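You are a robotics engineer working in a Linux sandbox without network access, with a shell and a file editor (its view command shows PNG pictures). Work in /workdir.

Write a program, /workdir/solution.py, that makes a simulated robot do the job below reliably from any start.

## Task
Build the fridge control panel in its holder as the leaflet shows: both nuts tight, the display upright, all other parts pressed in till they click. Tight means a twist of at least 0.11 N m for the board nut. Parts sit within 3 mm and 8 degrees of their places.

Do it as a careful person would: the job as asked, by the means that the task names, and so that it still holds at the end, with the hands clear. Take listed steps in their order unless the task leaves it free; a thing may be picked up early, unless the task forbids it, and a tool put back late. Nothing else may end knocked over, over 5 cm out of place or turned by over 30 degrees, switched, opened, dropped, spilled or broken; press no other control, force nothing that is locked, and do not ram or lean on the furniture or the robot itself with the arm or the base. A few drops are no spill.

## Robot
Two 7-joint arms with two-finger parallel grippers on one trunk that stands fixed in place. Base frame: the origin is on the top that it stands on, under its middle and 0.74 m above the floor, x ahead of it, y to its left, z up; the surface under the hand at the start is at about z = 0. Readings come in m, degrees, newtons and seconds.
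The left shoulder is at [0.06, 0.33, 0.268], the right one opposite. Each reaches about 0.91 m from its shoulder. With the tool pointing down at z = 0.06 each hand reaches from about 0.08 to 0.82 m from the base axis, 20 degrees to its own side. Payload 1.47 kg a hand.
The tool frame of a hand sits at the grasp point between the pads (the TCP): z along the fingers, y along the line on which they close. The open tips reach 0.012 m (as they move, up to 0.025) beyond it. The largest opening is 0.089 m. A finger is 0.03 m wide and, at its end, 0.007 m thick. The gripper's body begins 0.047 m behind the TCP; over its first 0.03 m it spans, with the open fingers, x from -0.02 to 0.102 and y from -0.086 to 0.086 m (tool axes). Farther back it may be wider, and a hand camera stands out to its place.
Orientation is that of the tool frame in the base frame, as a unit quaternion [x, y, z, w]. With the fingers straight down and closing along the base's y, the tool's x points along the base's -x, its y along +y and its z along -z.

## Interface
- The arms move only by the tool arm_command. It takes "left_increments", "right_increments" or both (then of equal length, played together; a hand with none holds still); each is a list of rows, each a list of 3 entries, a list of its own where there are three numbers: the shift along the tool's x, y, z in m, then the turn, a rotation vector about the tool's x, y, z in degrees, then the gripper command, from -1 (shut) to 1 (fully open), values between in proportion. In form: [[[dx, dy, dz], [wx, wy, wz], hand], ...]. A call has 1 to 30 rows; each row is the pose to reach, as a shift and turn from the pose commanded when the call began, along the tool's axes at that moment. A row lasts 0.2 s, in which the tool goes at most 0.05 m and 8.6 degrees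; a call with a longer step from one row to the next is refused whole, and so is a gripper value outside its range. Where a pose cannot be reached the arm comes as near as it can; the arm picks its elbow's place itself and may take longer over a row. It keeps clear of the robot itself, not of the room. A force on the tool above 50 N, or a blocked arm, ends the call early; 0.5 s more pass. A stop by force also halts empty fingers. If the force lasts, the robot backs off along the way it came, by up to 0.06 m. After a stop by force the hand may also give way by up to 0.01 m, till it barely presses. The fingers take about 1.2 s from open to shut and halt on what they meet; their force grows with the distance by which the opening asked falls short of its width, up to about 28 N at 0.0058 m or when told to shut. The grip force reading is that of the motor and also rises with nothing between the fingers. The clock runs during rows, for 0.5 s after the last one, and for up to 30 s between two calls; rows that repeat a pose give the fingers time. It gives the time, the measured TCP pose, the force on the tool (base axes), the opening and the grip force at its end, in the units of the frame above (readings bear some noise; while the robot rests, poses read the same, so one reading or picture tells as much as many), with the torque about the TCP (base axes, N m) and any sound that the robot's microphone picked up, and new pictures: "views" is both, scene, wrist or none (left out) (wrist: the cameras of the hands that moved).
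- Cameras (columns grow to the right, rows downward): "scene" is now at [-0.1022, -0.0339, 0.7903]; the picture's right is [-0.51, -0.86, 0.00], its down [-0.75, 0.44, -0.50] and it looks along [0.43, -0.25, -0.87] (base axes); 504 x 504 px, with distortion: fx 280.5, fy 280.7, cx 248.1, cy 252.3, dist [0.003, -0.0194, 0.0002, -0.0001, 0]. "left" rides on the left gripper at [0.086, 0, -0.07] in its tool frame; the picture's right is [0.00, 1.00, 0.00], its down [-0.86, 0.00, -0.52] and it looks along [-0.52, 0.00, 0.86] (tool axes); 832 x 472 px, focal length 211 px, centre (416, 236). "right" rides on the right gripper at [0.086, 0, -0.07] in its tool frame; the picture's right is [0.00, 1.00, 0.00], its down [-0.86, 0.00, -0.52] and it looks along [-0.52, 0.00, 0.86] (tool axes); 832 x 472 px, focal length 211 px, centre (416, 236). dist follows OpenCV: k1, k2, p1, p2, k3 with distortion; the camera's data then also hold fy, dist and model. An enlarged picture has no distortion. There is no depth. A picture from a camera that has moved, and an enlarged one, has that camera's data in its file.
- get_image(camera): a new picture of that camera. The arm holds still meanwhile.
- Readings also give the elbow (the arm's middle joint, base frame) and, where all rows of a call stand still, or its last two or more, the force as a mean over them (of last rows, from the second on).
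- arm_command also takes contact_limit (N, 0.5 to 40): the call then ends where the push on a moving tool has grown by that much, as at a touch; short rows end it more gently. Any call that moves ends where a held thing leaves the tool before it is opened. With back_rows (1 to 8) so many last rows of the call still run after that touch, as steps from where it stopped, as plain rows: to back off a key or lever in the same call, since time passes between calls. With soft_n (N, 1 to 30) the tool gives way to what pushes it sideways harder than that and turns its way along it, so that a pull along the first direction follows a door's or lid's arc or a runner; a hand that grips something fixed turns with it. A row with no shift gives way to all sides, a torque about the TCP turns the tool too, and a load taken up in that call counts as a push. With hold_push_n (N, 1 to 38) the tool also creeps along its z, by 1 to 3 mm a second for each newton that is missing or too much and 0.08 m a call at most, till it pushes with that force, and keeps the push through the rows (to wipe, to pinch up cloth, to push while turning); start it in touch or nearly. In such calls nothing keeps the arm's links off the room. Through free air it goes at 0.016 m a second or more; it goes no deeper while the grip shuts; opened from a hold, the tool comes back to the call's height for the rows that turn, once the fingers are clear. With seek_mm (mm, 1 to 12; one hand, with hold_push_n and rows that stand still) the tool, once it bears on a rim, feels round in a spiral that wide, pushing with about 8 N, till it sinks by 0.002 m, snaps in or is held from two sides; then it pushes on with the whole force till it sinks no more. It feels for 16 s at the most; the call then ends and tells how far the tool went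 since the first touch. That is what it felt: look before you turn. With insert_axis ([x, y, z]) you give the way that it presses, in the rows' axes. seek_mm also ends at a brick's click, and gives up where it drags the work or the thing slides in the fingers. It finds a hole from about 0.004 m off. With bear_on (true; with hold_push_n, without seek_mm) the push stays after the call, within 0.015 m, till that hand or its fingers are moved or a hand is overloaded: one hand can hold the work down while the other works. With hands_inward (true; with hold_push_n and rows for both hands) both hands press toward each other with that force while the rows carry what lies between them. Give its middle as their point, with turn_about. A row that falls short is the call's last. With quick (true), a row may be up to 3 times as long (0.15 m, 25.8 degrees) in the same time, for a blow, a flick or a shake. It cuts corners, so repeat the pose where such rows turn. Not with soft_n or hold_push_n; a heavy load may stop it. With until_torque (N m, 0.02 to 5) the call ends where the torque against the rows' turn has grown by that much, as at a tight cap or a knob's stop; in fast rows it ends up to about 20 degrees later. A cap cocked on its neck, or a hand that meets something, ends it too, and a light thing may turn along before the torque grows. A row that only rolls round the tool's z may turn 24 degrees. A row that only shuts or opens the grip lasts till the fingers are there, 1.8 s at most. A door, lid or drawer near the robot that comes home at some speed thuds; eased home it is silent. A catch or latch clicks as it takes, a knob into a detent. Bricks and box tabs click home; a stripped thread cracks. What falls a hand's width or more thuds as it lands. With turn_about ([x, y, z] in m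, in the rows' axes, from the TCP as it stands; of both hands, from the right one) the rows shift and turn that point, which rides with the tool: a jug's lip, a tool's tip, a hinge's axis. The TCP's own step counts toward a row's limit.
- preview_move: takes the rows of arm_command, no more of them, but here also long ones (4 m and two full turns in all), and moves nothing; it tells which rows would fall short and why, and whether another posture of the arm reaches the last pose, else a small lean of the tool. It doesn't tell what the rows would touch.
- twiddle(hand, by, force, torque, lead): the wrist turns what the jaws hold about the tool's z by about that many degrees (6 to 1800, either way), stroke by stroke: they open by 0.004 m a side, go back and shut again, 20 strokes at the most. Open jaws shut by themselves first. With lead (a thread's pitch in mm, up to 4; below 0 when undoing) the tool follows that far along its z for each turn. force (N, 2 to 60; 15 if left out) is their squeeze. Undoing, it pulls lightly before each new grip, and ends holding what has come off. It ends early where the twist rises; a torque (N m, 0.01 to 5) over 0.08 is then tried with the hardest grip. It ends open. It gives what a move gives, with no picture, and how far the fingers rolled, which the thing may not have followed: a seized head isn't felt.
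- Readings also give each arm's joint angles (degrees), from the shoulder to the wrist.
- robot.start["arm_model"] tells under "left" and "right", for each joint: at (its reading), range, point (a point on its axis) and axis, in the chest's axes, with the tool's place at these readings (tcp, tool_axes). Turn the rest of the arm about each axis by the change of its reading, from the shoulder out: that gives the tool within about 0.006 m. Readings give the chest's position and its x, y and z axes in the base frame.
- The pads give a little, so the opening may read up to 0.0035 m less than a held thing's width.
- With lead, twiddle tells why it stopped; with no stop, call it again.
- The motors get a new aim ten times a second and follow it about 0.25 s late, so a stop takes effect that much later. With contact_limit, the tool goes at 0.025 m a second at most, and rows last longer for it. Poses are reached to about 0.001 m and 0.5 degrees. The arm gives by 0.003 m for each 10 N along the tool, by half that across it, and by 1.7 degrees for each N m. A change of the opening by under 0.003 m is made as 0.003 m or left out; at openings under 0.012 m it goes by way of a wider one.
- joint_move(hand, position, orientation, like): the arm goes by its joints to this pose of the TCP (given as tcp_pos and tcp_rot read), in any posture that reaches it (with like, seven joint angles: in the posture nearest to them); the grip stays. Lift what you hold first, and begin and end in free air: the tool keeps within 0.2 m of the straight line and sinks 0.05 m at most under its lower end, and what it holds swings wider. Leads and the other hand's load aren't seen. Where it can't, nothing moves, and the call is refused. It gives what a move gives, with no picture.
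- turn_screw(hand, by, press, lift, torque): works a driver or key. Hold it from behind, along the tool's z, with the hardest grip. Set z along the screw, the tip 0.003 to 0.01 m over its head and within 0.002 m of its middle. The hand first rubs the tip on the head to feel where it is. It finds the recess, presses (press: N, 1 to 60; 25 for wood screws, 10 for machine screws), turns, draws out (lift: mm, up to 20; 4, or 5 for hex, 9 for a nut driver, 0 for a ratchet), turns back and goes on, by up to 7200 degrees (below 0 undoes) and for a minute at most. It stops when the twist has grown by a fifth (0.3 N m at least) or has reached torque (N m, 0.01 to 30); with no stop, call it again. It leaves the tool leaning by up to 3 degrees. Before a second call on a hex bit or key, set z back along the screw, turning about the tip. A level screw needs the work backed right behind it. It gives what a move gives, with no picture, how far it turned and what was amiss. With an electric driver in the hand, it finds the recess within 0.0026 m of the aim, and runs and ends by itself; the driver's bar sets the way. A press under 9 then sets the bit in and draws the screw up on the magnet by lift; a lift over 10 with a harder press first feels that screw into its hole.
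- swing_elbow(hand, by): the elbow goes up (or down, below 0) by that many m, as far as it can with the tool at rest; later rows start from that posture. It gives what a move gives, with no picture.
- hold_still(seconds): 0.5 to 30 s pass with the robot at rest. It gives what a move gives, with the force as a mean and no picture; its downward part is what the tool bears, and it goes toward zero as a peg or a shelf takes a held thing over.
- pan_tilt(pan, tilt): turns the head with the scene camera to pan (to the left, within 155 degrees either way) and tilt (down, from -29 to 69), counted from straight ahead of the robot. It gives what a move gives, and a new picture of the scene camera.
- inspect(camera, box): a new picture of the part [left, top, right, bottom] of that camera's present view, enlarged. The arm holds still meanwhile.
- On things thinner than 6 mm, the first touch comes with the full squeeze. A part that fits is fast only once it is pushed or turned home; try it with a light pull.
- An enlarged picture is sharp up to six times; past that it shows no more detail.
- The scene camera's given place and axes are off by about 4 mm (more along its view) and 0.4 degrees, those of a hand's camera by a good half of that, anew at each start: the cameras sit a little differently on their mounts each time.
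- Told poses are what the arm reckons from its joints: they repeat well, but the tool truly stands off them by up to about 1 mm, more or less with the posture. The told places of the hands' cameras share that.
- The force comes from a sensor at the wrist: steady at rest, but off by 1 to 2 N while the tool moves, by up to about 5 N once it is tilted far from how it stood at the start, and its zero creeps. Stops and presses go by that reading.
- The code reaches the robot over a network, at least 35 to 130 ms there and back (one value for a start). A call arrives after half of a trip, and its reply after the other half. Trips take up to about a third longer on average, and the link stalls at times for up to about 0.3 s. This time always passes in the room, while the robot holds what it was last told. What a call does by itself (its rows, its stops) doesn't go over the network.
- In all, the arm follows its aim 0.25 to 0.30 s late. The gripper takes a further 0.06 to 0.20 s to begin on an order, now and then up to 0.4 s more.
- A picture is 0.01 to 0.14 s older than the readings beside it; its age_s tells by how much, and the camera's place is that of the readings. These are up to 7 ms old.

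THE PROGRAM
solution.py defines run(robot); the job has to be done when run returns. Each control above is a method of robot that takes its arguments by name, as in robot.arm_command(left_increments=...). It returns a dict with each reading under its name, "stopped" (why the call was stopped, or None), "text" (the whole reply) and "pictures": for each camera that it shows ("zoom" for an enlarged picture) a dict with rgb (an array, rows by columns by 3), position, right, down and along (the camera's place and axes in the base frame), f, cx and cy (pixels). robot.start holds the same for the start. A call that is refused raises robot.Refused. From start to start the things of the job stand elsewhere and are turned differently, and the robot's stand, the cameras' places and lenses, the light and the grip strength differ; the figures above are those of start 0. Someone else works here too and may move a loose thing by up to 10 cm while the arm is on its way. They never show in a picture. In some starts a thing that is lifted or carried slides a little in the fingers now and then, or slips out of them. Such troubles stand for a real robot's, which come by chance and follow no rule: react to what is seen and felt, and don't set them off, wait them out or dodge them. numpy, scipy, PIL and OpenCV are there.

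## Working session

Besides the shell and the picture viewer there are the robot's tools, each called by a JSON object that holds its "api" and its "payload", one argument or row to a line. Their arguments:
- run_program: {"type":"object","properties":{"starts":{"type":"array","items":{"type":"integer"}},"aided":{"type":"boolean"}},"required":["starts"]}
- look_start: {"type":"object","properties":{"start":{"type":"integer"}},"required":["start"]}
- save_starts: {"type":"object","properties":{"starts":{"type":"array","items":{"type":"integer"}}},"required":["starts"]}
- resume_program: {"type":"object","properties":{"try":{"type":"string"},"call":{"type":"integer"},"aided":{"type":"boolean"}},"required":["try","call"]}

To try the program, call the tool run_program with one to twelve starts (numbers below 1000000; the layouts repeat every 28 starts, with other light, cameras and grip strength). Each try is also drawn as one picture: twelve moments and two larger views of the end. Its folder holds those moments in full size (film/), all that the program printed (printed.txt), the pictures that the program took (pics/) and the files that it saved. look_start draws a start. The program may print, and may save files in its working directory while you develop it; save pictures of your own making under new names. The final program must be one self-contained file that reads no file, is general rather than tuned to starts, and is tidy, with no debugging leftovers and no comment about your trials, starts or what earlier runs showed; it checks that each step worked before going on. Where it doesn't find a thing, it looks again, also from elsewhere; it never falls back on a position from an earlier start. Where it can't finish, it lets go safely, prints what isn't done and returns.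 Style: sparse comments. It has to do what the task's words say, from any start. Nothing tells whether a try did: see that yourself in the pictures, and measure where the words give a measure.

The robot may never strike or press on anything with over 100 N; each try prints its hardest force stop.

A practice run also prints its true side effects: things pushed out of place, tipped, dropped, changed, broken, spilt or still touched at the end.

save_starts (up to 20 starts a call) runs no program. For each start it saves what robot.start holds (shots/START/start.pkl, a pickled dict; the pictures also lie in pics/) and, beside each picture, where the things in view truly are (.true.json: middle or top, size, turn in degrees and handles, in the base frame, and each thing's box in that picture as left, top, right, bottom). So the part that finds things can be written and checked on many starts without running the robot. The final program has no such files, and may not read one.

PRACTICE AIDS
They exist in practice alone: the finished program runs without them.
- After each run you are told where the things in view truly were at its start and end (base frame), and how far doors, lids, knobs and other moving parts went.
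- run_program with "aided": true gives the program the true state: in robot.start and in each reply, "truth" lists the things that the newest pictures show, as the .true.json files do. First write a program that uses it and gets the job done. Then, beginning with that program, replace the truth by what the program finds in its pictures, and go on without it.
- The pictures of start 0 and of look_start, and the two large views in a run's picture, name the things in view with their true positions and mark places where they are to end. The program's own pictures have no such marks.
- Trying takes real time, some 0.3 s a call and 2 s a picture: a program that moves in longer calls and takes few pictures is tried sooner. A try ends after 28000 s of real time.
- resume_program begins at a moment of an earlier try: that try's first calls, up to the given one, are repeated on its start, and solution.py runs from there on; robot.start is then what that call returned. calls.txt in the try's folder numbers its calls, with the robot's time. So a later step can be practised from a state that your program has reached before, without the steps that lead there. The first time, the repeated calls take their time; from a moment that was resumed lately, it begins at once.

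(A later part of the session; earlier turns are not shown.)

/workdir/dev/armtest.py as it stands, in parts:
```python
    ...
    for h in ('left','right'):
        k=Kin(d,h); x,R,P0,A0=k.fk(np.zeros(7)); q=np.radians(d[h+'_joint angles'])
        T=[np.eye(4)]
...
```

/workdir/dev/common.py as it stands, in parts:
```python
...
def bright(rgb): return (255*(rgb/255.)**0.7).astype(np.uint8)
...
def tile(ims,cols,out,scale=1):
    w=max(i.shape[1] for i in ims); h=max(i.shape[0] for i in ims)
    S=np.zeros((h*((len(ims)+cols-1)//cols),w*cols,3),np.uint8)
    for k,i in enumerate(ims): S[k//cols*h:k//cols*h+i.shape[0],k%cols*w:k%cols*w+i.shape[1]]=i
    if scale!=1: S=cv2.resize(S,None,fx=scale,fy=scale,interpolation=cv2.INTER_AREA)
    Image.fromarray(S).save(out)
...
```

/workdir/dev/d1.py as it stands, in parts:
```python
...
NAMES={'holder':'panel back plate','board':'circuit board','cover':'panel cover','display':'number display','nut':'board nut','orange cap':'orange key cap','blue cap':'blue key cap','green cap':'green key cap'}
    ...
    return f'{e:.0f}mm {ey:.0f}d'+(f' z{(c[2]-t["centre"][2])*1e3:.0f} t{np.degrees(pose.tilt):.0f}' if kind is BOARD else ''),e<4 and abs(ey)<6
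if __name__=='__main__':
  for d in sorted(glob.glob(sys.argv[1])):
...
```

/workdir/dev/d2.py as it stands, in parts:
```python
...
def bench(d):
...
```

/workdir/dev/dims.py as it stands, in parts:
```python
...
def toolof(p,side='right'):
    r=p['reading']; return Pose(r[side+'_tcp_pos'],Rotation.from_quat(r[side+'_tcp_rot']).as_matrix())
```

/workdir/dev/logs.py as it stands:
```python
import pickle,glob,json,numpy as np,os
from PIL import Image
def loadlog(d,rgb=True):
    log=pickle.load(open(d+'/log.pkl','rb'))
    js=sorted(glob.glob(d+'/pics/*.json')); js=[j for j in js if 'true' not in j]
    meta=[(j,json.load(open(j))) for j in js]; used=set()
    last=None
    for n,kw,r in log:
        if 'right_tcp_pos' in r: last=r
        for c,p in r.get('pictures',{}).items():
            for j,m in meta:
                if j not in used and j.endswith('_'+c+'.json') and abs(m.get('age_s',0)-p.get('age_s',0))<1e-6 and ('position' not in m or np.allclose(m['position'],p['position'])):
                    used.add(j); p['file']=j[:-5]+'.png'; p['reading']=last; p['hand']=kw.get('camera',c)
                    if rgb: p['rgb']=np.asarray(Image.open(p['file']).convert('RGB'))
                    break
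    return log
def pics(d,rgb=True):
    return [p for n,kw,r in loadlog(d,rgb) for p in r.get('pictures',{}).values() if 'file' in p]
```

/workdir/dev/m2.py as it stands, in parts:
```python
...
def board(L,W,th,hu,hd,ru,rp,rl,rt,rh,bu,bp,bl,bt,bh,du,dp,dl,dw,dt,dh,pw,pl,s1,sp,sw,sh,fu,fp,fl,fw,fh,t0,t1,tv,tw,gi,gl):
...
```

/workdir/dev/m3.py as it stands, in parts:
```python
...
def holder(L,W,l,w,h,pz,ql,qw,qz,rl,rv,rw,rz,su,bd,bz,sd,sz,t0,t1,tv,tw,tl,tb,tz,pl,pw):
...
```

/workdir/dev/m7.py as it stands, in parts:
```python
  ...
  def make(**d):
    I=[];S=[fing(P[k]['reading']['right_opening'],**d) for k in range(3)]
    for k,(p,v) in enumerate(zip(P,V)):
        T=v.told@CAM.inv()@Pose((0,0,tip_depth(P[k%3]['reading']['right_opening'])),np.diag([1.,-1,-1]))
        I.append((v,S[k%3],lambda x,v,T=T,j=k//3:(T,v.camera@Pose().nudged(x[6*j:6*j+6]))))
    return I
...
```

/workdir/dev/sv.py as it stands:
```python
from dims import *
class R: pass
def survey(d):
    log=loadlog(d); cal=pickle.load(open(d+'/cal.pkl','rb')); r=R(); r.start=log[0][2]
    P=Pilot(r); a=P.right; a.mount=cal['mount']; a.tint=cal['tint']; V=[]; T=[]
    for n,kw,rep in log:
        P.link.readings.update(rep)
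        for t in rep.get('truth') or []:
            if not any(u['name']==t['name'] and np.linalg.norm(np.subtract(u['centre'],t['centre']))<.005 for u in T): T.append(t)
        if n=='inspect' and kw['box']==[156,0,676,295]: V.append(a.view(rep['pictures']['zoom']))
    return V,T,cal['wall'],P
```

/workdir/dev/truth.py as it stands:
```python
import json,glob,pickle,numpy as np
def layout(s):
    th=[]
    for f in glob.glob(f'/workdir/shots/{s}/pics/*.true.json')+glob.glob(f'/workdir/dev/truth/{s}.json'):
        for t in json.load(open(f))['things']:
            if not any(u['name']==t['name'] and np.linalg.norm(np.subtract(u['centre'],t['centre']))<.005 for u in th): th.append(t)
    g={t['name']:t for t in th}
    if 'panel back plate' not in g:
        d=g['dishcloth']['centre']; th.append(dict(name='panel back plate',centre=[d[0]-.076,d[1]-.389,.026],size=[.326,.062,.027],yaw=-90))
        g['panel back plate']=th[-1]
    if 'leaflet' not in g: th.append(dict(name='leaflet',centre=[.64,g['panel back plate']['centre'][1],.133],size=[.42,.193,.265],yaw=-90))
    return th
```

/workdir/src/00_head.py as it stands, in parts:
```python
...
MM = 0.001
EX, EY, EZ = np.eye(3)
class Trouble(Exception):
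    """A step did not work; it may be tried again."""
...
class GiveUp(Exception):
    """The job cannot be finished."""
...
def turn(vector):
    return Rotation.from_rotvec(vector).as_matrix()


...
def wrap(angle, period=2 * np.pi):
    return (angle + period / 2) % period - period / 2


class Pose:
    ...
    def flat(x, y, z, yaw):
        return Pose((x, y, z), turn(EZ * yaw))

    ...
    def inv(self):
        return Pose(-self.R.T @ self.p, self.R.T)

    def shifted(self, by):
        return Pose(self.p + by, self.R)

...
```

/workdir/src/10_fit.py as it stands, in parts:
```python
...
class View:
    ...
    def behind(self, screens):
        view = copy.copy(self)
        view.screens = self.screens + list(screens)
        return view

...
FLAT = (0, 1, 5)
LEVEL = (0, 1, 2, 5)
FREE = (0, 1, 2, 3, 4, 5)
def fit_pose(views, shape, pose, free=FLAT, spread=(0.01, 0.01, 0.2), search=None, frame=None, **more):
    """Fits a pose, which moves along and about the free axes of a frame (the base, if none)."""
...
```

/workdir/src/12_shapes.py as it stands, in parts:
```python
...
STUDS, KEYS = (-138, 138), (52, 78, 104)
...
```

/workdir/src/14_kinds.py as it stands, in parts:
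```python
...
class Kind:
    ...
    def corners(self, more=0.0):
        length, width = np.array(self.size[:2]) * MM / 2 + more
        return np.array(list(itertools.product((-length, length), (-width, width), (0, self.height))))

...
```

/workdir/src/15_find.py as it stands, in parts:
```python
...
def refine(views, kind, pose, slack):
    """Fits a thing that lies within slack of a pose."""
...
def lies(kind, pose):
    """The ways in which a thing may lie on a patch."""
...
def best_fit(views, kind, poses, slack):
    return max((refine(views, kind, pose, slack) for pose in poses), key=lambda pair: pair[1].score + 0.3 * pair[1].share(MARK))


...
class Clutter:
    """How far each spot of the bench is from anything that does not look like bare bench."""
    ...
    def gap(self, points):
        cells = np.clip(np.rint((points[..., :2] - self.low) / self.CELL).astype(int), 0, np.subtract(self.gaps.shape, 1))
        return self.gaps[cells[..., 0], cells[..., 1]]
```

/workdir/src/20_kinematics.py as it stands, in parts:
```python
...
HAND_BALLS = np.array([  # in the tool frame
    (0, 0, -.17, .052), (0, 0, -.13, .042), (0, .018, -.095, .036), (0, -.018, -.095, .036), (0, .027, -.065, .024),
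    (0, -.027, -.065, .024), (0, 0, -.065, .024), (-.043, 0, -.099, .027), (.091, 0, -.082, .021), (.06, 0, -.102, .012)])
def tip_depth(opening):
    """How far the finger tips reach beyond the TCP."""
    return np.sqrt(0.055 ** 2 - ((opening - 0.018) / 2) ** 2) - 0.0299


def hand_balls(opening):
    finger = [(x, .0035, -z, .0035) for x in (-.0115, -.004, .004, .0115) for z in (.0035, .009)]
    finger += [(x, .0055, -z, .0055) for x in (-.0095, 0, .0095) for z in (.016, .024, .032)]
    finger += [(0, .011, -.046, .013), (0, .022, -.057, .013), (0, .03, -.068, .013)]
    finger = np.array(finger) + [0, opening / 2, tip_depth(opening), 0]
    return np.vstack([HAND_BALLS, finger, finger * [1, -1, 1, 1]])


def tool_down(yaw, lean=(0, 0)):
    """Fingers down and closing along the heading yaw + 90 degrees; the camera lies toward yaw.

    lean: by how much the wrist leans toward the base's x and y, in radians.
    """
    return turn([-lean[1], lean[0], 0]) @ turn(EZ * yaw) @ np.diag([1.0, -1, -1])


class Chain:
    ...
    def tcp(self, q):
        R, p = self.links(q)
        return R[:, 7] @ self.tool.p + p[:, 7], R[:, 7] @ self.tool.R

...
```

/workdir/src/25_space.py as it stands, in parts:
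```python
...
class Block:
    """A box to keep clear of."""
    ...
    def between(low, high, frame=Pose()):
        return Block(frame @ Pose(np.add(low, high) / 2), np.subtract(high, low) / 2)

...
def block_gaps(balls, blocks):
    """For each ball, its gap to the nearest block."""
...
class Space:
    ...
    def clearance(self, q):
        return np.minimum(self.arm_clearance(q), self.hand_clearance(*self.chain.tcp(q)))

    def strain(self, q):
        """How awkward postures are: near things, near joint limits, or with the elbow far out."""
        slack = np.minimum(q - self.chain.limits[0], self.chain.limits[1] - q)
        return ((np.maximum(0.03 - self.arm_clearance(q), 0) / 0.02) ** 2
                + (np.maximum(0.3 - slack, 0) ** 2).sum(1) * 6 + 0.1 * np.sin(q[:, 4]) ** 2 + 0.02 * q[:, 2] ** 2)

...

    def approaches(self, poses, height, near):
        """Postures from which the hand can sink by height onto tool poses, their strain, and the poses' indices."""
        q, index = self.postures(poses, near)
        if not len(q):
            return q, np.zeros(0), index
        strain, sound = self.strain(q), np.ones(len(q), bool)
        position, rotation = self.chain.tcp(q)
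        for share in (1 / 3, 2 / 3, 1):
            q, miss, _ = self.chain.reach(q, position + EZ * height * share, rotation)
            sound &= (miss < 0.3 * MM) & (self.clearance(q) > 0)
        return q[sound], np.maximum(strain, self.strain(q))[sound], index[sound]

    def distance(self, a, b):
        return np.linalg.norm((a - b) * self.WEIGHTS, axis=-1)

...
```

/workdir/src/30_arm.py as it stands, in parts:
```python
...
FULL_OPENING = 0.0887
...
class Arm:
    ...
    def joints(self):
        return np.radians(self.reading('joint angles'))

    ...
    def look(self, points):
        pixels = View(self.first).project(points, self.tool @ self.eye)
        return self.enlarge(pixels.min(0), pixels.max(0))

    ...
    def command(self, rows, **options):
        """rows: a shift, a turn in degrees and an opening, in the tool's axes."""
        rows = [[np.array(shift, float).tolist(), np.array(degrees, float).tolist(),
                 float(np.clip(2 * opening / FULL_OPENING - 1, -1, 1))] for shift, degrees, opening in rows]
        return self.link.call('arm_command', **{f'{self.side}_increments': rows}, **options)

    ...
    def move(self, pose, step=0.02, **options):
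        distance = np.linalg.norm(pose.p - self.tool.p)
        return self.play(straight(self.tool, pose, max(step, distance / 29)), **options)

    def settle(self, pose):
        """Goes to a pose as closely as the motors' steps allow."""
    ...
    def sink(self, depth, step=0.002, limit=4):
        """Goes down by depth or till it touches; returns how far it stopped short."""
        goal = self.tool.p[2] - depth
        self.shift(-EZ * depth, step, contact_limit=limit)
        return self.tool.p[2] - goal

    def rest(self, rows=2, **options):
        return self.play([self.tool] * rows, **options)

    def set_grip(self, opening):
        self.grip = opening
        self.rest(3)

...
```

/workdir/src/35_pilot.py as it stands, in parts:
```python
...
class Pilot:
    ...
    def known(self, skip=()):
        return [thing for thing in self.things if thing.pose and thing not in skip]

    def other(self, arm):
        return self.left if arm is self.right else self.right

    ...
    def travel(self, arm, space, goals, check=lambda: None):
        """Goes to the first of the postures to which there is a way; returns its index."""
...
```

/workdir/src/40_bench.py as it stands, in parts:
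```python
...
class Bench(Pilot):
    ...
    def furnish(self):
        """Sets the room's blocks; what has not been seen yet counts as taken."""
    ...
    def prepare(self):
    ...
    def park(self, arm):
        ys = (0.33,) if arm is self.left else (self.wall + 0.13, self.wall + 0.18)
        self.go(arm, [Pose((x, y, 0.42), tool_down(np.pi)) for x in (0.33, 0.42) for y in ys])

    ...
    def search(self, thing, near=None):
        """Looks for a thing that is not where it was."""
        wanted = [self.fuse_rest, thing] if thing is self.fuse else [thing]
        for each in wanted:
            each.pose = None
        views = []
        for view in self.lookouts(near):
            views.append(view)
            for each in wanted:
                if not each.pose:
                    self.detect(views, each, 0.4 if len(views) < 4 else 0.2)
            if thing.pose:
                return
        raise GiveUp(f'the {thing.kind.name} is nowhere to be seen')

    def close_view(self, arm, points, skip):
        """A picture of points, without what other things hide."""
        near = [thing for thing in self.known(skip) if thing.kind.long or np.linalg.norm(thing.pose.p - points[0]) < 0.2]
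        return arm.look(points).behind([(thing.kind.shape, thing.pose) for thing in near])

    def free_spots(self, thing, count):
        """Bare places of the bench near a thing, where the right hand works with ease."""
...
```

View /tmp/s.png

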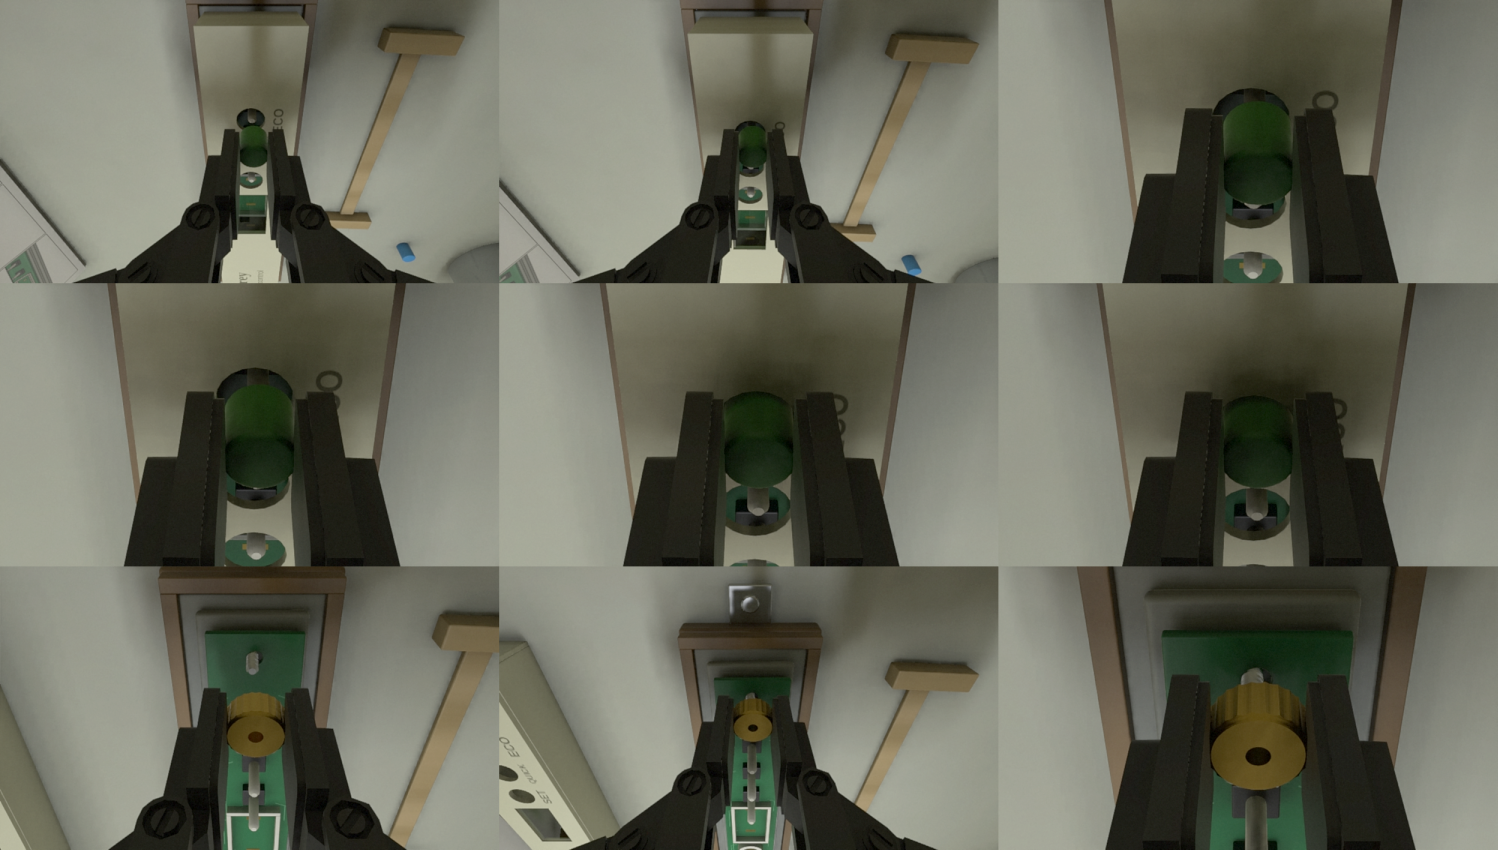

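```bash
cd /workdir && cat > src/50_handling.py <<'EOF'


# ---------------------------------------------------------------- taking things and putting them down

LEANS = ((0,), (25, -20), (45,))
SPARE = 0.013  # by how much the fingers open wider than a thing


def grasp(kind, heading, lean):
    """The tool's pose in the frame of a thing; if it leans, one corner of each pad holds the thing."""
    width, along, tip = np.array(kind.grip) * MM
    R, side = tool_down(heading) @ turn(EY * lean), -np.sign(lean)
    corner = (along + side * 3 * MM * np.cos(heading), 0, max(min(tip, 3 * MM), tip - 8 * MM) if lean else tip)
    return Pose(corner - R @ (side * 15 * MM, 0, tip_depth(width)), R)


@dataclass
class Way:
    """A way to take a thing: the postures above it and above its target, and the grasp after a turn that keeps its look."""
    first: np.ndarray
    last: np.ndarray
    label: Pose
    grasp: Pose


class Handler(Bench):
    def __init__(self, robot):
        super().__init__(robot)
        self.held = self.hold = self.origin = None
        self.last_seen = {}

    @property
    def panel(self):
        return [thing for thing in self.things if thing.fitted]

    def ceiling(self, skip=None):
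        """A height that clears all things on the bench."""
        blocks = [block for thing in self.known([skip or self.held]) for block in thing.blocks()]
        return max(block.pose.p[2] + np.abs(block.pose.R[2]) @ block.half for block in blocks) + 0.012

    def over(self, thing, tools, foot, near, sweep=0.0):
        """Postures above tool poses at which the thing's foot is at the given height, their cost and the poses' indices."""
        skip = [thing, self.fuse_rest] if thing is self.fuse else [thing]
        space = self.space(self.active, skip + self.panel, thing.kind.width + SPARE)
        return space.approaches(tools, max(self.ceiling(thing) - foot, 0.025), near, sweep)

    def cramped(self, thing, tools):
        """How little room the open fingers have at tool poses."""
        fingers = hand_balls(thing.kind.width + SPARE)[len(HAND_BALLS):]
        balls = np.array([np.c_[tool(fingers[:, :3]), fingers[:, 3]] for tool in tools])
        gaps = block_gaps(balls, [block for other in self.known([thing, self.fuse_rest]) for block in other.blocks()])
        gaps = np.minimum(gaps, np.maximum(self.clutter.gap(balls) - balls[..., 3], balls[..., 2] - 0.016))
        return np.clip(1 - gaps.min(1) / 0.008, 0, 1.5) ** 2

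    def ways(self, thing, leans, targets):
        """Ways in which the active arm can take a thing and bring it to one of the targets, the best first."""
        arm, kind = self.active, thing.kind
        grasps = [grasp(kind, heading, np.radians(lean)) for lean in leans for heading in (0, np.pi)]
        labels = [Pose(R=turn(EZ * yaw)) for yaw in np.linspace(0, 2 * np.pi, kind.turns or 12, endpoint=False)]
        picks = [thing.pose @ label @ each for each in grasps for label in labels]
        first, cost, i = self.over(thing, picks, thing.pose.p[2], arm.joints)
        if not len(first):
            return []
        last, end_cost, j = self.over(thing, [target @ each for each in grasps for target in targets], targets[0].p[2],
                                      first[cost.argmin()], 0.6 * (kind is NUT))
        space = self.space(arm)
        cost = cost + self.cramped(thing, picks)[i] + 0.2 * space.distance(first, arm.joints)
        cost = cost[:, None] + end_cost + 0.8 * space.distance(first[:, None], last)
        cost[(i // len(labels))[:, None] != j // len(targets)] = np.inf
        return [Way(first[a], last[cost[a].argmin()], labels[i[a] % len(labels)], grasps[i[a] // len(labels)])
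                for a in np.argsort(cost.min(1, initial=np.inf)) if np.isfinite(cost[a]).any()]

    def stages(self, thing):
        """Poses in which a thing may be put down for a new grip."""
        if thing.kind.long or thing is self.fuse and self.origin:
            return [self.origin]
        return [Pose.flat(*spot, yaw) for spot in self.free_spots(thing, 3) for yaw in np.arange(6) * np.pi / 3]

    def lose(self, thing, why):
        self.last_seen[thing], thing.pose = thing.pose.p, None
        raise Trouble(f'the {thing.kind.name} {why}')

    def sight(self, thing):
        """Measures a loose thing from above."""
        kind, before = thing.kind, thing.pose
        view = self.close_view(self.active, before(kind.corners(0.02)), [thing, self.fuse_rest])
        pose, fit = best_fit([view], kind, [before] if kind.long else lies(kind, before), 5 * MM)
        if fit.score < 0.45:
            self.lose(thing, 'is not where it was')
        turned = wrap(pose.yaw - before.yaw, 2 * np.pi / max(kind.turns, 1))
        thing.pose = Pose(pose.p, turn(EZ * (before.yaw + turned - pose.yaw)) @ pose.R)
        if kind is BOARD and pose.tilt < 0.14:
            thing.pose = Pose(pose.p, pose.R @ turn(EX * -np.arcsin(pose.R[2, 1])))
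        if np.linalg.norm(pose.p - before.p) > 0.012 or abs(turned) > 0.3:
            raise Trouble(f'the {kind.name} has moved')

    def holding(self):
        return self.held is not None and -4.5 * MM < self.active.opening - self.held.kind.width < 3 * MM

    def check_hold(self):
        self.held.pose = self.active.tool @ self.hold
        if not self.holding():
            raise Trouble(f'the {self.held.kind.name} is not in the fingers')

    def take(self, thing, ways):
        """Picks a thing up in the first of the ways that the arm gets to, and returns that way."""
        arm, kind = self.active, thing.kind
        arm.set_grip(kind.width + SPARE)
        way = ways[self.travel(arm, self.space(arm, air=0.005), [way.first for way in ways])]
        self.sight(thing)
        goal = thing.pose @ way.label @ way.grasp
        arm.settle(goal.shifted(EZ * 0.018))
        if arm.sink(0.018, 0.003, 5) > 1.5 * MM:
            raise Trouble(f'the fingers do not get round the {kind.name}')
        arm.set_grip(0)
        self.held, self.hold, self.origin = thing, way.grasp.inv(), thing.pose @ way.label
        self.check_hold()
        arm.shift(EZ * max(self.ceiling() - thing.pose.p[2], 0.025), 0.01)
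        self.check_hold()
        return way

    def bring(self, targets, near):
        """Carries the held thing to above one of the targets, and returns that one."""
        arm, thing = self.active, self.held
        postures, cost, index = self.over(thing, [target @ self.hold.inv() for target in targets], targets[0].p[2], near,
                                          0.6 * (thing.kind is NUT))
        half = np.array(thing.kind.size[:2]) * MM / 2 + 3 * MM
        load = Block.between((*-half, 0), (*half, max(thing.kind.height, 0.02)), self.hold).balls(0.01)
        space = self.space(arm, [thing], load=load, air=0.004)
        order = np.argsort(cost + space.distance(postures, near))
        return targets[index[order[self.travel(arm, space, postures[order], self.check_hold)]]]

    def release(self, spare=SPARE):
        arm = self.active
        arm.set_grip(self.held.kind.width + spare)
        self.held = None

    def rise(self):
        arm = self.active
        lowest = self.held.pose.p[2] if self.held else arm.tool.p[2] - 0.032
        if lowest < self.ceiling() - 2 * MM:
            arm.shift(EZ * (self.ceiling() - lowest), 0.01)

    def put_down(self, near):
        arm, thing = self.active, self.held
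        target = self.bring(self.stages(thing), near)
        arm.settle((target @ self.hold.inv()).shifted(EZ * 0.012))
        arm.sink(0.016, 0.0015, 2)
        self.check_hold()
        self.release()
        thing.pose = target
        self.rise()

    def fetch(self, thing, target, before=lambda way: None):
        """Takes a thing in a grip that suits its target, if need be by way of a free spot, and brings it above the target."""
        kind = thing.kind
        for arm, leans in itertools.product((self.right, self.left), LEANS[kind is FUSE:]):
            direct = kind.long or kind is FUSE or (arm is self.right and leans == LEANS[0])
            self.use(arm)
            ways = self.ways(thing, leans, [target] if direct else self.stages(thing))
            if not ways:
                continue
            before(ways[0])
            way = self.take(thing, ways)
            if direct:
                return self.bring([target], way.last)
            self.put_down(way.last)
            return self.fetch(thing, target)
        raise GiveUp(f'the {kind.name} is out of reach')

    def recover(self):
        """Leaves the hand empty and above the things."""
        arm, thing = self.active, self.held
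        if thing:
            thing.pose = arm.tool @ self.hold
        if self.holding():
            self.rise()
            self.put_down(arm.joints)
            return
        if thing:
            self.last_seen[thing], thing.pose = thing.pose.p, None
            self.release()
        self.rise()
EOF
cat > src/60_job.py <<'EOF'


# ---------------------------------------------------------------- the job

NUT_OPENING = 0.0255


@dataclass
class Seat:
    """Where a part belongs on its base, in mm: the place along it and the height of the part's foot when home.

    proud: how much higher it stands when merely put in. rim: how much higher it stands if it has missed.
    pin: the shape of a pin that it goes onto, and the height of that shape.
    """
    base: Thing
    along: float
    height: float
    proud: float
    rim: float
    pin: tuple = None

    @property
    def pose(self):
        return self.base.pose @ Pose((self.along * MM, 0, self.height * MM))


class Builder(Handler):
    def __init__(self, robot):
        super().__init__(robot)
        self.seats = {self.board: Seat(self.holder, 0, 26, 0, 9),
                      self.nuts[0]: Seat(self.board, STUDS[1], 2.5, 5.5, 10, (STUD, 2)),
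                      self.nuts[1]: Seat(self.board, STUDS[0], 2.5, 5.5, 10, (STUD, 2)),
                      self.fuse: Seat(self.board, -98, 9, 4, 8),
                      self.buzzer: Seat(self.board, -32, 3, 2, 5),
                      self.relay: Seat(self.board, -62, 3, 2, 5),
                      self.display: Seat(self.board, 12, 3, 2, 5),
                      self.cover: Seat(self.holder, 0, 18, 1, 5.3),
                      **{cap: Seat(self.cover, along, 28, 1, 6, (STEM, 34)) for cap, along in zip(self.caps, KEYS)}}

    def heard(self, sound):
        return sum(sound in each for each in self.link.sounds)

    def measure_plate(self, way):
        """A long part hides its seat, so the empty hand looks at that first, from where it will be with the part."""
        arm, plate = self.active, self.holder.pose
        arm.set_grip(FULL_OPENING)
        self.travel(arm, self.space(arm, air=0.005), [way.last])
        arm.settle(arm.tool.shifted(plate.R[:, 0] * 0.035 * np.sign(plate.R[:, 0] @ arm.tool.R[:, 0]) + EZ * 0.015))
        shape = NUT_PAIR if self.board.fitted else PLATE
        view = self.close_view(arm, plate(HOLDER.corners()), self.panel)
        pose, fit = fit_pose([view], shape, plate, LEVEL, (0.003, 0.003, 0.001, 0.01),
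                             [(4 * MM, 0.7 * MM)] * 2 + [(0, 1), (0.015, 0.005)])
        if fit.score < 0.35:
            raise Trouble('the back plate is not in sight')
        self.holder.pose = Pose.flat(*pose.p[:2], 0, pose.yaw)

    def measure_hold(self, view):
        """Finds the held thing in a view and returns its pose."""
        kind, pose = self.held.kind, view.tool @ self.hold
        if kind.long:
            pose, fit = fit_pose([view], kind.shape, pose, FREE, (0.004, 0.001, 0.001, 0.01, 0.03, 0.01),
                                 [(8 * MM, MM), (0, 1), (0, 1), (0, 1), (0.06, 0.008), (0, 1)], Pose.flat(*pose.p, pose.yaw),
                                 reach=np.array([2, 1.2, 0.7, 0.5]) * MM)
        else:
            pose, fit = fit_pose([view], kind.shape, pose, FLAT, (0.003, 0.0005, 0.01 if kind.turns else 1e-6),
                                 [(5 * MM, 0.5 * MM), (0, 1), (0, 1)], Pose.flat(*pose.p, pose.yaw))
        if fit.score < 0.35:
            raise Trouble(f'the {kind.name} has slid in the fingers')
        self.hold = view.tool.inv() @ pose
        return pose

    def aim(self, seat, pin):
        """Looks at the held part and its seat; returns the tool pose that brings it home, and the pin's offset."""
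        thing, base = self.held, seat.base
        self.check_hold()
        points = np.vstack([seat.pose(thing.kind.corners(0.025)), thing.pose(thing.kind.corners())])
        view = self.close_view(self.active, points, [thing, base, self.holder])
        view = view.behind([(thing.kind.shape, self.measure_hold(view))])
        if not thing.kind.long:
            pose, fit = fit_pose([view], base.kind.shape, base.pose, FLAT, (0.003, 0.003, 0.005), [(3 * MM, 0.6 * MM)] * 2 + [(0, 1)])
            if fit.score < 0.35:
                raise Trouble(f'the place of the {thing.kind.name} is not in sight')
            base.pose = pose
        if seat.pin and pin is None:
            expected = base.pose @ Pose((seat.along * MM, 0, seat.pin[1] * MM))
            pose, fit = fit_pose([view], seat.pin[0], expected, (0, 1), (0.001, 0.001), [(1.6 * MM, 0.4 * MM)] * 2,
                                 reach=(0.7 * MM, 0.5 * MM))
            pin = (pose.p - expected.p) * (fit.score > 0.5)
        pin = np.zeros(3) if pin is None else pin
        return seat.pose.shifted(pin) @ self.hold.inv(), pin

    def lower(self, seat):
        """Puts the held part into its seat, where it is left in the grip."""
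        arm, thing = self.active, self.held
        hover = (max(seat.rim, 13 * thing.kind.long) + 4) * MM
        goal, pin = self.aim(seat, None)
        for shift in ((0, 0), (0, 0), (1, 0), (-1, 0), (0, 1), (0, -1)):
            arm.settle(goal.shifted(EZ * hover))
            goal, pin = self.aim(seat, pin)
            arm.settle(goal.shifted(EZ * hover + seat.pose.R @ (*shift, 0) * MM))
            above = arm.sink(hover + MM, 0.001, 3) - MM
            self.check_hold()
            if above < (seat.proud + seat.rim) / 2 * MM:
                return
            arm.shift(EZ * (hover - above), 0.004)
        raise Trouble(f'the {thing.kind.name} does not go into its place')

    def push(self, forces):
        """Pushes harder and harder; tells whether something clicked home."""
        arm, before = self.active, self.heard('snap')
        start = arm.tool.p
        for force in forces:
            arm.rest(6, hold_push_n=force)
            if self.heard('snap') > before:
                break
            if np.linalg.norm((arm.tool.p - start)[:2]) > 5 * MM:
                break
        arm.shift(EZ * (force * 0.3 - 0.5) * MM)
        return self.heard('snap') > before

    def touch(self, thing, seat):
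        """Puts the shut fingers on a part in its seat; returns by how much it stands above its home."""
        arm = self.active
        self.rise()
        arm.set_grip(0)
        top = seat.pose((-0.03 * thing.kind.long, 0, thing.kind.height + tip_depth(0)))
        headings = seat.pose.yaw + np.array([0, np.pi]) + np.pi / 2 * (thing is self.fuse)
        tools = [Pose(top, tool_down(heading)) for heading in headings]
        space = self.space(arm, self.panel + [thing])
        postures, cost, index = space.approaches(tools, self.ceiling() - top[2] + 0.032, arm.joints)
        order = np.argsort(cost + space.distance(postures, arm.joints))
        tool = tools[index[order[self.travel(arm, self.space(arm), postures[order])]]]
        hover = (seat.rim + 3) * MM
        arm.settle(tool.shifted(EZ * hover))
        return arm.sink(hover + 2 * MM, 0.001, 2) - 2 * MM

    def stroke(self, sweep, pace, torque):
        """Takes a new grip of a nut and turns it, leaning on it lightly; tells whether the twist rose by torque."""
        arm = self.active
        begin, up = arm.tool, -EZ * MM
        back, forth = (np.linspace(0, sweep, int(np.ceil(sweep / step)) + 1)[1:] for step in (24, pace))
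        rows = [(0 * up, 0 * EZ, NUT_OPENING)] + [(up, -EZ * angle, NUT_OPENING) for angle in (*back, sweep)]
        rows += [(up, -EZ * sweep, 0)] + [(0 * up, EZ * (angle - sweep), 0) for angle in (*forth, sweep)]
        stopped = arm.command(rows, until_torque=torque)['stopped']
        if stopped:
            arm.set_grip(NUT_OPENING)
            arm.settle(begin)
        elif arm.opening < NUT.width - 4.5 * MM:
            raise Trouble('the nut has come off its stud')
        return bool(stopped)

    def screw(self, nut, seat):
        """Runs a nut that sits on its stud down and tightens it."""
        arm = self.active
        space = self.space(arm, self.nuts + [self.holder], NUT_OPENING)
        low = arm.tool.shifted(EZ * (seat.pose.p[2] + 4.5 * MM + tip_depth(NUT.width) - arm.tool.p[2]))
        posture = arm.chain.reach(arm.joints[None], low.p[None], low.R[None])[0]
        sweep = 96 if space.can_roll(posture, np.radians(50)).all() else 36
        arm.move(arm.tool @ Pose(R=turn(EZ * np.radians(sweep / 2))))
        arm.set_grip(NUT_OPENING)
        self.held = None
        arm.settle(low @ Pose(R=turn(EZ * np.radians(sweep / 2))))
        for turned in range(0, 3000, sweep):
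            if self.stroke(sweep, 24 if turned < 1750 else 7, 0.1):
                break
        tight = any(self.stroke(36, 2, 0.17) for _ in range(6))
        arm.set_grip(NUT_OPENING)
        return tight

    def confirm(self, thing, seat):
        """Checks in a picture that a part is in its seat."""
        self.rise()
        kind = thing.kind
        view = self.close_view(self.active, seat.pose(kind.corners(0.02)), [thing, seat.base, self.holder])
        pose, fit = refine([view], kind, seat.pose, 2 * MM)
        if fit.score < 0.35 or np.linalg.norm(pose.p - seat.pose.p) > 3 * MM or pose.tilt > 0.03:
            thing.pose = pose
            raise Trouble(f'the {kind.name} does not sit in its place')
        thing.pose = Pose.flat(*pose.p[:2], seat.pose.p[2], pose.yaw)

    def fit(self, thing):
        seat, kind = self.seats[thing], thing.kind
        self.fetch(thing, seat.pose, self.measure_plate if kind.long else lambda way: None)
        self.lower(seat)
        arm = self.active
        if kind is NUT:
            if not self.screw(thing, seat) or self.touch(thing, seat) > 1.5 * MM:
                raise GiveUp('a nut is not tight')
        elif kind is BOARD:
            self.release()
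        else:
            clicked = kind is not FUSE and self.push((9, 16))
            self.release(0.008)
            if not clicked:
                if self.touch(thing, seat) > (seat.proud + seat.rim) / 2 * MM + MM:
                    raise GiveUp(f'the {kind.name} sits askew')
                if not self.push((12, 20, 28, 37)):
                    raise GiveUp(f'the {kind.name} does not click')
        thing.pose = seat.pose
        self.confirm(thing, seat)
        thing.fitted = True

    def build(self):
        self.prepare()
        for thing in self.seats:
            for _ in range(8):
                try:
                    if not thing.pose:
                        self.search(thing, self.last_seen.get(thing))
                    self.fit(thing)
                    break
                except Trouble as trouble:
                    print(f'Trying again: {trouble}.')
                    self.recover()
            else:
                raise GiveUp(f'the {thing.kind.name} could not be fitted')
        self.park(self.active)


def run(robot):
    builder = Builder(robot)
    try:
        builder.build()
        print('The panel is built.')
    except (GiveUp, Trouble) as reason:
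        left = ', '.join(thing.kind.name for thing in builder.seats if not thing.fitted)
        print(f'Stopped, because {reason}. Not fitted: {left}.')
        builder.recover()
EOF
python - <<'EOF'
def sub(f,a,b):
    s=open(f).read(); assert s.count(a)==1,(f,a,s.count(a)); open(f,'w').write(s.replace(a,b))
sub('src/25_space.py','''    def approaches(self, poses, height, near):
        """Postures from which the hand can sink by height onto tool poses, their strain, and the poses' indices."""''','''    def can_roll(self, q, angle):
        """Whether the wrist can roll both ways by an angle."""
        free = np.abs(q[:, 6]) + angle < self.chain.limits[1, 6]
        for share in (-1, -0.6, 0.6, 1):
            free &= self.clearance(q + np.eye(7)[6] * angle * share) > 0
        return free

    def approaches(self, poses, height, near, roll=0.0):
        """Postures from which the hand can sink by height onto tool poses, their strain, and the poses' indices."""''')
sub('src/25_space.py','''strain, sound = self.strain(q), np.ones(len(q), bool)''','''strain, sound = self.strain(q), self.can_roll(q, roll)''')
EOF
cat > dev/p1.py <<'EOF'
# offline planner test: which tier does each part need, per layout
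from common import *
from truth import layout
import time
from d1 import NAMES
class R: pass
def world(s):
    r=R(); r.start=pickle.load(open(f'/workdir/shots/{s}/start.pkl','rb')); B=Builder(r); T=layout(s); used=[]
    for th in B.things:
        ts=[t for t in T if t['name']==NAMES.get(th.kind.name,th.kind.name) and not any(t is u for u in used)]
        if not ts: print(s,'no',th.kind.name); continue
        t=ts[0]; used.append(t); z=0 if th.kind not in (BOARD,FUSE) else (.012 if th.kind is FUSE else max(t['centre'][2]-.013,0))
        th.pose=Pose.flat(*t['centre'][:2],z,np.radians(t['yaw']))
    t=[t for t in T if t['name']=='leaflet'][0]; B.leaflet=Pose.flat(*t['centre'][:2],0,np.radians(t['yaw']))@Pose((0,-.095,0))
    B.wall=B.holder.pose.p[1]-.35; B.furnish()
    B.clutter=Clutter.__new__(Clutter); B.clutter.low=np.zeros(2); B.clutter.gaps=np.ones((2,2))
    def put(arm,q,opening=None):
        p,Rm=(v[0] for v in arm.chain.tcp(q[None])); B.link.readings.update({arm.side+'_tcp_pos':p,arm.side+'_tcp_rot':Rotation.from_matrix(Rm).as_quat(),arm.side+'_joint angles':np.degrees(q)}); B.n+=1
    B.n=0
    for a in (B.left,B.right):
        a.swing=lambda q,a=a:put(a,q)
    return B
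if __name__=='__main__':
  for s in map(int,sys.argv[1:]):
    B=world(s); B.use(B.right); out=[]; t0=time.time()
    for th,seat in B.seats.items():
        if not th.pose: th.pose=seat.pose; th.fitted=True; continue
        kind=th.kind; tag='NONE'
        for arm,leans in itertools.product((B.right,B.left),LEANS[kind is FUSE:]):
            direct=kind.long or kind is FUSE or (arm is B.right and leans==LEANS[0]); B.use(arm)
            ways=B.ways(th,leans,[seat.pose] if direct else B.stages(th))
            if ways:
                w=ways[0]; B.link.readings[arm.side+'_opening']=kind.width+SPARE; B.n=0
                try:
                    w=ways[B.travel(arm,B.space(arm,air=.005),[w.first for w in ways])]; n1=B.n; B.n=0
                    B.held,B.hold=th,w.grasp.inv(); B.link.readings[arm.side+'_opening']=kind.width
                    B.bring([seat.pose] if direct else B.stages(th),w.last); B.held=None
                    tag=('' if arm is B.right else 'LEFT')+('' if leans==LEANS[kind is FUSE] else f'L{leans[0]}')+('f' if abs(w.first[4])>1.6 else '')+('F' if abs(w.last[4])>1.6 else '')+f':{n1}+{B.n}'
                except Trouble as e: tag='ERR '+str(e); B.held=None
                break
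        out.append(f'{kind.name[:4]}{tag}'); th.pose=seat.pose; th.fitted=True
    print(s,round(time.time()-t0),' '.join(out),flush=True)
EOF
(python dev/p1.py $(seq 0 2 27) > /tmp/a.txt 2>&1 &  python dev/p1.py $(seq 1 2 27) > /tmp/b.txt 2>&1; wait); cat /tmp/a.txt /tmp/b.txt
```

```text
0 no nut
0 7 boarL25fF:5+1 nut:3+2 fuse:2+1 buzz:3+2 rela:2+2 dispL25fF:5+1 cove:5+2 oran:2+2 blueNONE gree:2+1
2 6 boarfF:8+3 nut:5+2 nut:2+1 fuse:2+1 buzz:2+1 rela:2+2 disp:2+2 cove:2+2 oran:1+1 blueL25:2+1 greefF:5+2
4 no orange cap
4 7 boarfF:13+3 nut:4+3 nut:1+1 fuse:2+1 buzzL25fF:3+1 rela:3+1 disp:2+2 cove:2+2 blueL25:2+1 gree:2+1
6 5 boarL25:4+1 nut:1+3 nut:2+1 fuse:2+1 buzz:3+2 rela:6+2 disp:2+2 cove:2+2 oran:3+2 blue:2+2 gree:2+2
8 no nut
8 5 boarfF:6+2 nut:5+1 fuse:2+1 buzz:1+1 rela:2+1 disp:3+2 cove:2+2 oranL25fF:4+1 blue:4+1 greefF:7+1
10 5 boarfF:11+3 nutfF:1+2 nutfF:2+1 fusefF:2+1 buzz:4+2 rela:6+3 dispfF:4+3 cove:5+2 oran:2+1 bluef:5+4 gree:1+1
12 7 boarfF:12+4 nut:4+3 nutL25fF:3+1 fuse:5+1 buzz:1+2 rela:2+1 disp:1+2 cove:2+2 oran:2+2 blueL25:1+1 gree:2+1
14 no nut
14 8 boar:3+1 nutL25fF:7+1 fusefF:5+1 buzz:4+2 rela:1+1 disp:2+2 cove:2+2 oranL25fF:5+1 blueNONE gree:2+1
16 no blue cap
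16 no buzzer
16 5 boar:4+1 nut:2+2 nutL25fF:8+1 fusefF:4+1 rela:5+2 disp:2+2 cove:2+2 oran:2+2 gree:2+2
18 no nut
18 7 boarfF:12+3 nut:4+2 fuse:3+1 buzz:1+2 relaL25:1+1 disp:2+2 cove:2+2 oran:2+1 blue:2+1 gree:2+1
20 no green cap
20 5 boar:4+1 nut:2+3 nut:2+2 fuse:2+1 buzz:1+1 rela:3+2 disp:2+2 cove:2+2 oranfF:6+2 blue:6+2
22 no nut
22 7 boar:3+1 nut:2+2 fuse:3+1 buzzL25:2+1 rela:2+2 dispf:4+4 cove:2+2 oran:2+1 blue:2+2 greefF:7+1
24 no blue cap
24 7 boarL25:3+2 nut:1+2 nut:1+2 fuse:2+1 buzz:1+1 relafF:3+3 disp:7+3 cove:2+2 oranL25fF:3+1 greeL25fF:1+1
26 no nut
26 5 boarL25f:5+4 nut:2+2 fuse:3+2 buzz:1+1 rela:2+2 disp:3+2 cove:2+2 oran:1+1 blue:1+1 gree:2+2
1 4 boar:5+2 nut:2+2 nut:2+3 fuse:2+1 buzz:1+1 rela:2+2 disp:2+3 cove:2+2 oranfF:8+2 blue:7+1 gree:2+1
3 no orange cap
3 no green cap
3 8 boar:3+1 nutL25fF:10+1 nutNONE fuse:4+1 buzz:1+2 rela:1+1 dispL25fF:3+1 cove:3+1 blueL25:2+1
5 7 boar:3+1 nut:2+2 nut:1+2 fuse:2+1 buzz:1+1 relaf:3+3 dispL25fF:3+1 cove:3+2 oranL25:2+1 blue:1+1 greefF:7+1
7 6 boarL25fF:13+6 nutfF:6+2 nut:4+1 fuse:2+1 buzz:1+2 rela:2+2 disp:3+2 cove:1+2 oran:2+1 blue:2+2 gree:2+2
9 6 boar:2+2 nut:4+4 nutfF:6+2 fusefF:1+1 buzz:6+2 rela:2+2 dispL25fF:4+1 cove:4+2 oran:2+1 blue:2+2 gree:2+2
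11 10 boar:4+2 nut:1+2 nutL25:2+1 fuse:3+2 buzz:2+2 relaL25fF:5+1 disp:3+2 cove:2+2 oran:1+1 blueL25fF:9+1 gree:7+2
13 6 boarfF:7+4 nutfF:6+3 nutfF:2+2 fusefF:2+1 buzz:3+2 rela:2+2 disp:2+2 cove:2+2 oran:6+2 blue:9+2 greeL25fF:5+1
15 no blue cap
15 5 boarfF:7+2 nutfF:2+3 nutL25fF:5+1 fusefF:3+1 buzz:3+2 rela:2+2 disp:2+2 cove:2+2 oran:1+1 gree:1+1
17 8 boar:3+1 nut:2+3 nutf:4+4 fuse:2+2 buzz:1+2 rela:1+1 dispL45fF:4+1 cove:4+3 oranL25fF:4+1 blue:5+2 greeL25fF:4+1
19 9 boarf:7+5 nut:2+2 nut:2+2 fuse:2+1 buzzL25fF:4+1 relaL25:4+1 disp:1+2 cove:2+2 oran:1+1 blueNONE gree:3+2
21 5 boarfF:9+3 nutfF:1+2 nut:7+3 fuse:1+2 buzz:2+1 rela:2+2 dispfF:5+2 cove:5+2 oran:1+1 blue:1+1 gree:2+2
23 7 boar:3+1 nut:2+2 nut:2+3 fuse:2+1 buzz:2+2 rela:1+1 disp:1+1 cove:2+2 oran:2+2 blueL25fF:4+1 greeL25fF:11+3
25 4 boarf:7+4 nut:2+2 nut:1+2 fuse:2+1 buzz:3+2 rela:3+2 disp:2+2 cove:2+2 oran:2+1 blue:1+1 gree:2+1
27 no buzzer
27 8 boar:4+2 nut:1+2 nutf:3+3 fuse:2+1 rela:1+2 disp:2+1 cove:2+2 oranL25fF:3+1 blueL25fF:1+1 greeL25fF:1+1
```

```bash
cd /workdir && ls src && cat > dev/p2.py <<'EOF'
from p1 import *
for s,name in ((0,'blue cap'),(14,'blue cap'),(19,'blue cap'),(3,'nut')):
    B=world(s); print(s,'wall',round(B.wall,3),[(t.kind.name,t.pose.p[:2].round(3).tolist(),round(np.degrees(t.pose.yaw))) for t in B.things if t.pose and np.linalg.norm(t.pose.p[:2]-(.06,-.33))<.22])
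    for t in B.things:
        if t.pose and t.kind.name==name: print('   ',name,t.pose.p,'r right',np.linalg.norm(t.pose.p[:2]-(.06,-.33)).round(3),'r left',np.linalg.norm(t.pose.p[:2]-(.06,.33)).round(3))
B=world(0); print(B.right.chain.shoulder)
for s in range(28):
    B=world(s)
    print(s,round(B.wall,3),[(t.kind.name[:4],(t.pose.p[:2]-(.06,-.33)).round(3).tolist()) for t in B.things if t.pose and np.linalg.norm(t.pose.p[:2]-(.06,-.33))<.15])
EOF
python dev/p2.py | grep -v ' no '
```

```text
00_head.py
10_fit.py
12_shapes.py
14_kinds.py
15_find.py
20_kinematics.py
25_space.py
30_arm.py
35_pilot.py
40_bench.py
50_handling.py
60_job.py
0 wall -0.615 [('board', [0.225, -0.229], -88), ('display', [0.105, -0.206], -161), ('blue cap', [0.118, -0.267], 13), ('buzzer', [0.199, -0.499], 5)]
    blue cap [ 0.118 -0.267  0.   ] r right 0.086 r left 0.6
14 wall -0.515 [('nut', [0.149, -0.226], 35), ('orange cap', [0.19, -0.414], 109), ('blue cap', [0.093, -0.26], -104)]
    blue cap [ 0.093 -0.26   0.   ] r right 0.077 r left 0.591
19 wall -0.715 [('board', [0.23, -0.393], -89), ('relay', [0.193, -0.202], -32), ('buzzer', [0.169, -0.385], 136)]
    blue cap [ 0.577 -0.522  0.   ] r right 0.552 r left 0.997
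3 wall -0.515 [('display', [0.154, -0.162], -7), ('nut', [0.169, -0.318], 63)]
    nut [ 0.169 -0.318  0.   ] r right 0.11 r left 0.657
    nut [ 0.272 -0.478  0.   ] r right 0.259 r left 0.835
[ 0.06   -0.33    0.2679]
0 -0.615 [('disp', [0.045, 0.124]), ('blue', [0.058, 0.063])]
1 -0.515 []
2 -0.565 []
3 -0.515 [('nut', [0.109, 0.012])]
4 -0.515 []
5 -0.615 [('rela', [0.111, -0.09])]
6 -0.515 []
7 -0.565 [('boar', [0.099, 0.05])]
8 -0.615 [('oran', [0.107, 0.033])]
9 -0.715 [('disp', [0.098, 0.07])]
10 -0.515 [('blue', [0.125, -0.059])]
11 -0.515 [('blue', [0.113, -0.004])]
12 -0.515 []
13 -0.515 []
14 -0.515 [('nut', [0.089, 0.104]), ('blue', [0.033, 0.07])]
15 -0.715 []
16 -0.565 [('nut', [0.093, 0.071])]
17 -0.515 [('disp', [0.036, 0.101]), ('nut', [0.145, 0.031])]
18 -0.515 []
19 -0.715 [('buzz', [0.109, -0.055])]
20 -0.515 []
21 -0.565 []
22 -0.515 [('disp', [0.144, -0.005])]
23 -0.515 [('blue', [0.119, -0.031]), ('gree', [0.03, 0.107])]
24 -0.515 [('rela', [0.074, 0.121]), ('oran', [0.136, -0.025])]
25 -0.715 [('boar', [0.135, 0.021])]
26 -0.515 [('boar', [0.108, 0.026])]
27 -0.515 []
```

```bash
cd /workdir && python - <<'EOF'
import sys; sys.path.insert(0,'dev')
from common import *
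from truth import layout
print([(t['name'],t['centre'],t.get('yaw')) for t in layout(19) if t['name'] in ('leaflet','blue key cap','panel back plate')])
import os
if os.path.exists('/tmp/s.png'): os.remove('/tmp/s.png')
ims=[bright(np.asarray(Image.open(f'shots/{s}/pics/000_{c}.png').convert('RGB'))) for s,c in ((19,'right'),(19,'scene'),(14,'scene'),(0,'scene'))]
tile(ims,2,'/tmp/s.png',1)
EOF
```

```text
[('blue key cap', [0.577, -0.522, 0.008], 115.0), ('panel back plate', [0.315, -0.365, 0.026], -90), ('leaflet', [0.64, -0.365, 0.133], -90)]
```

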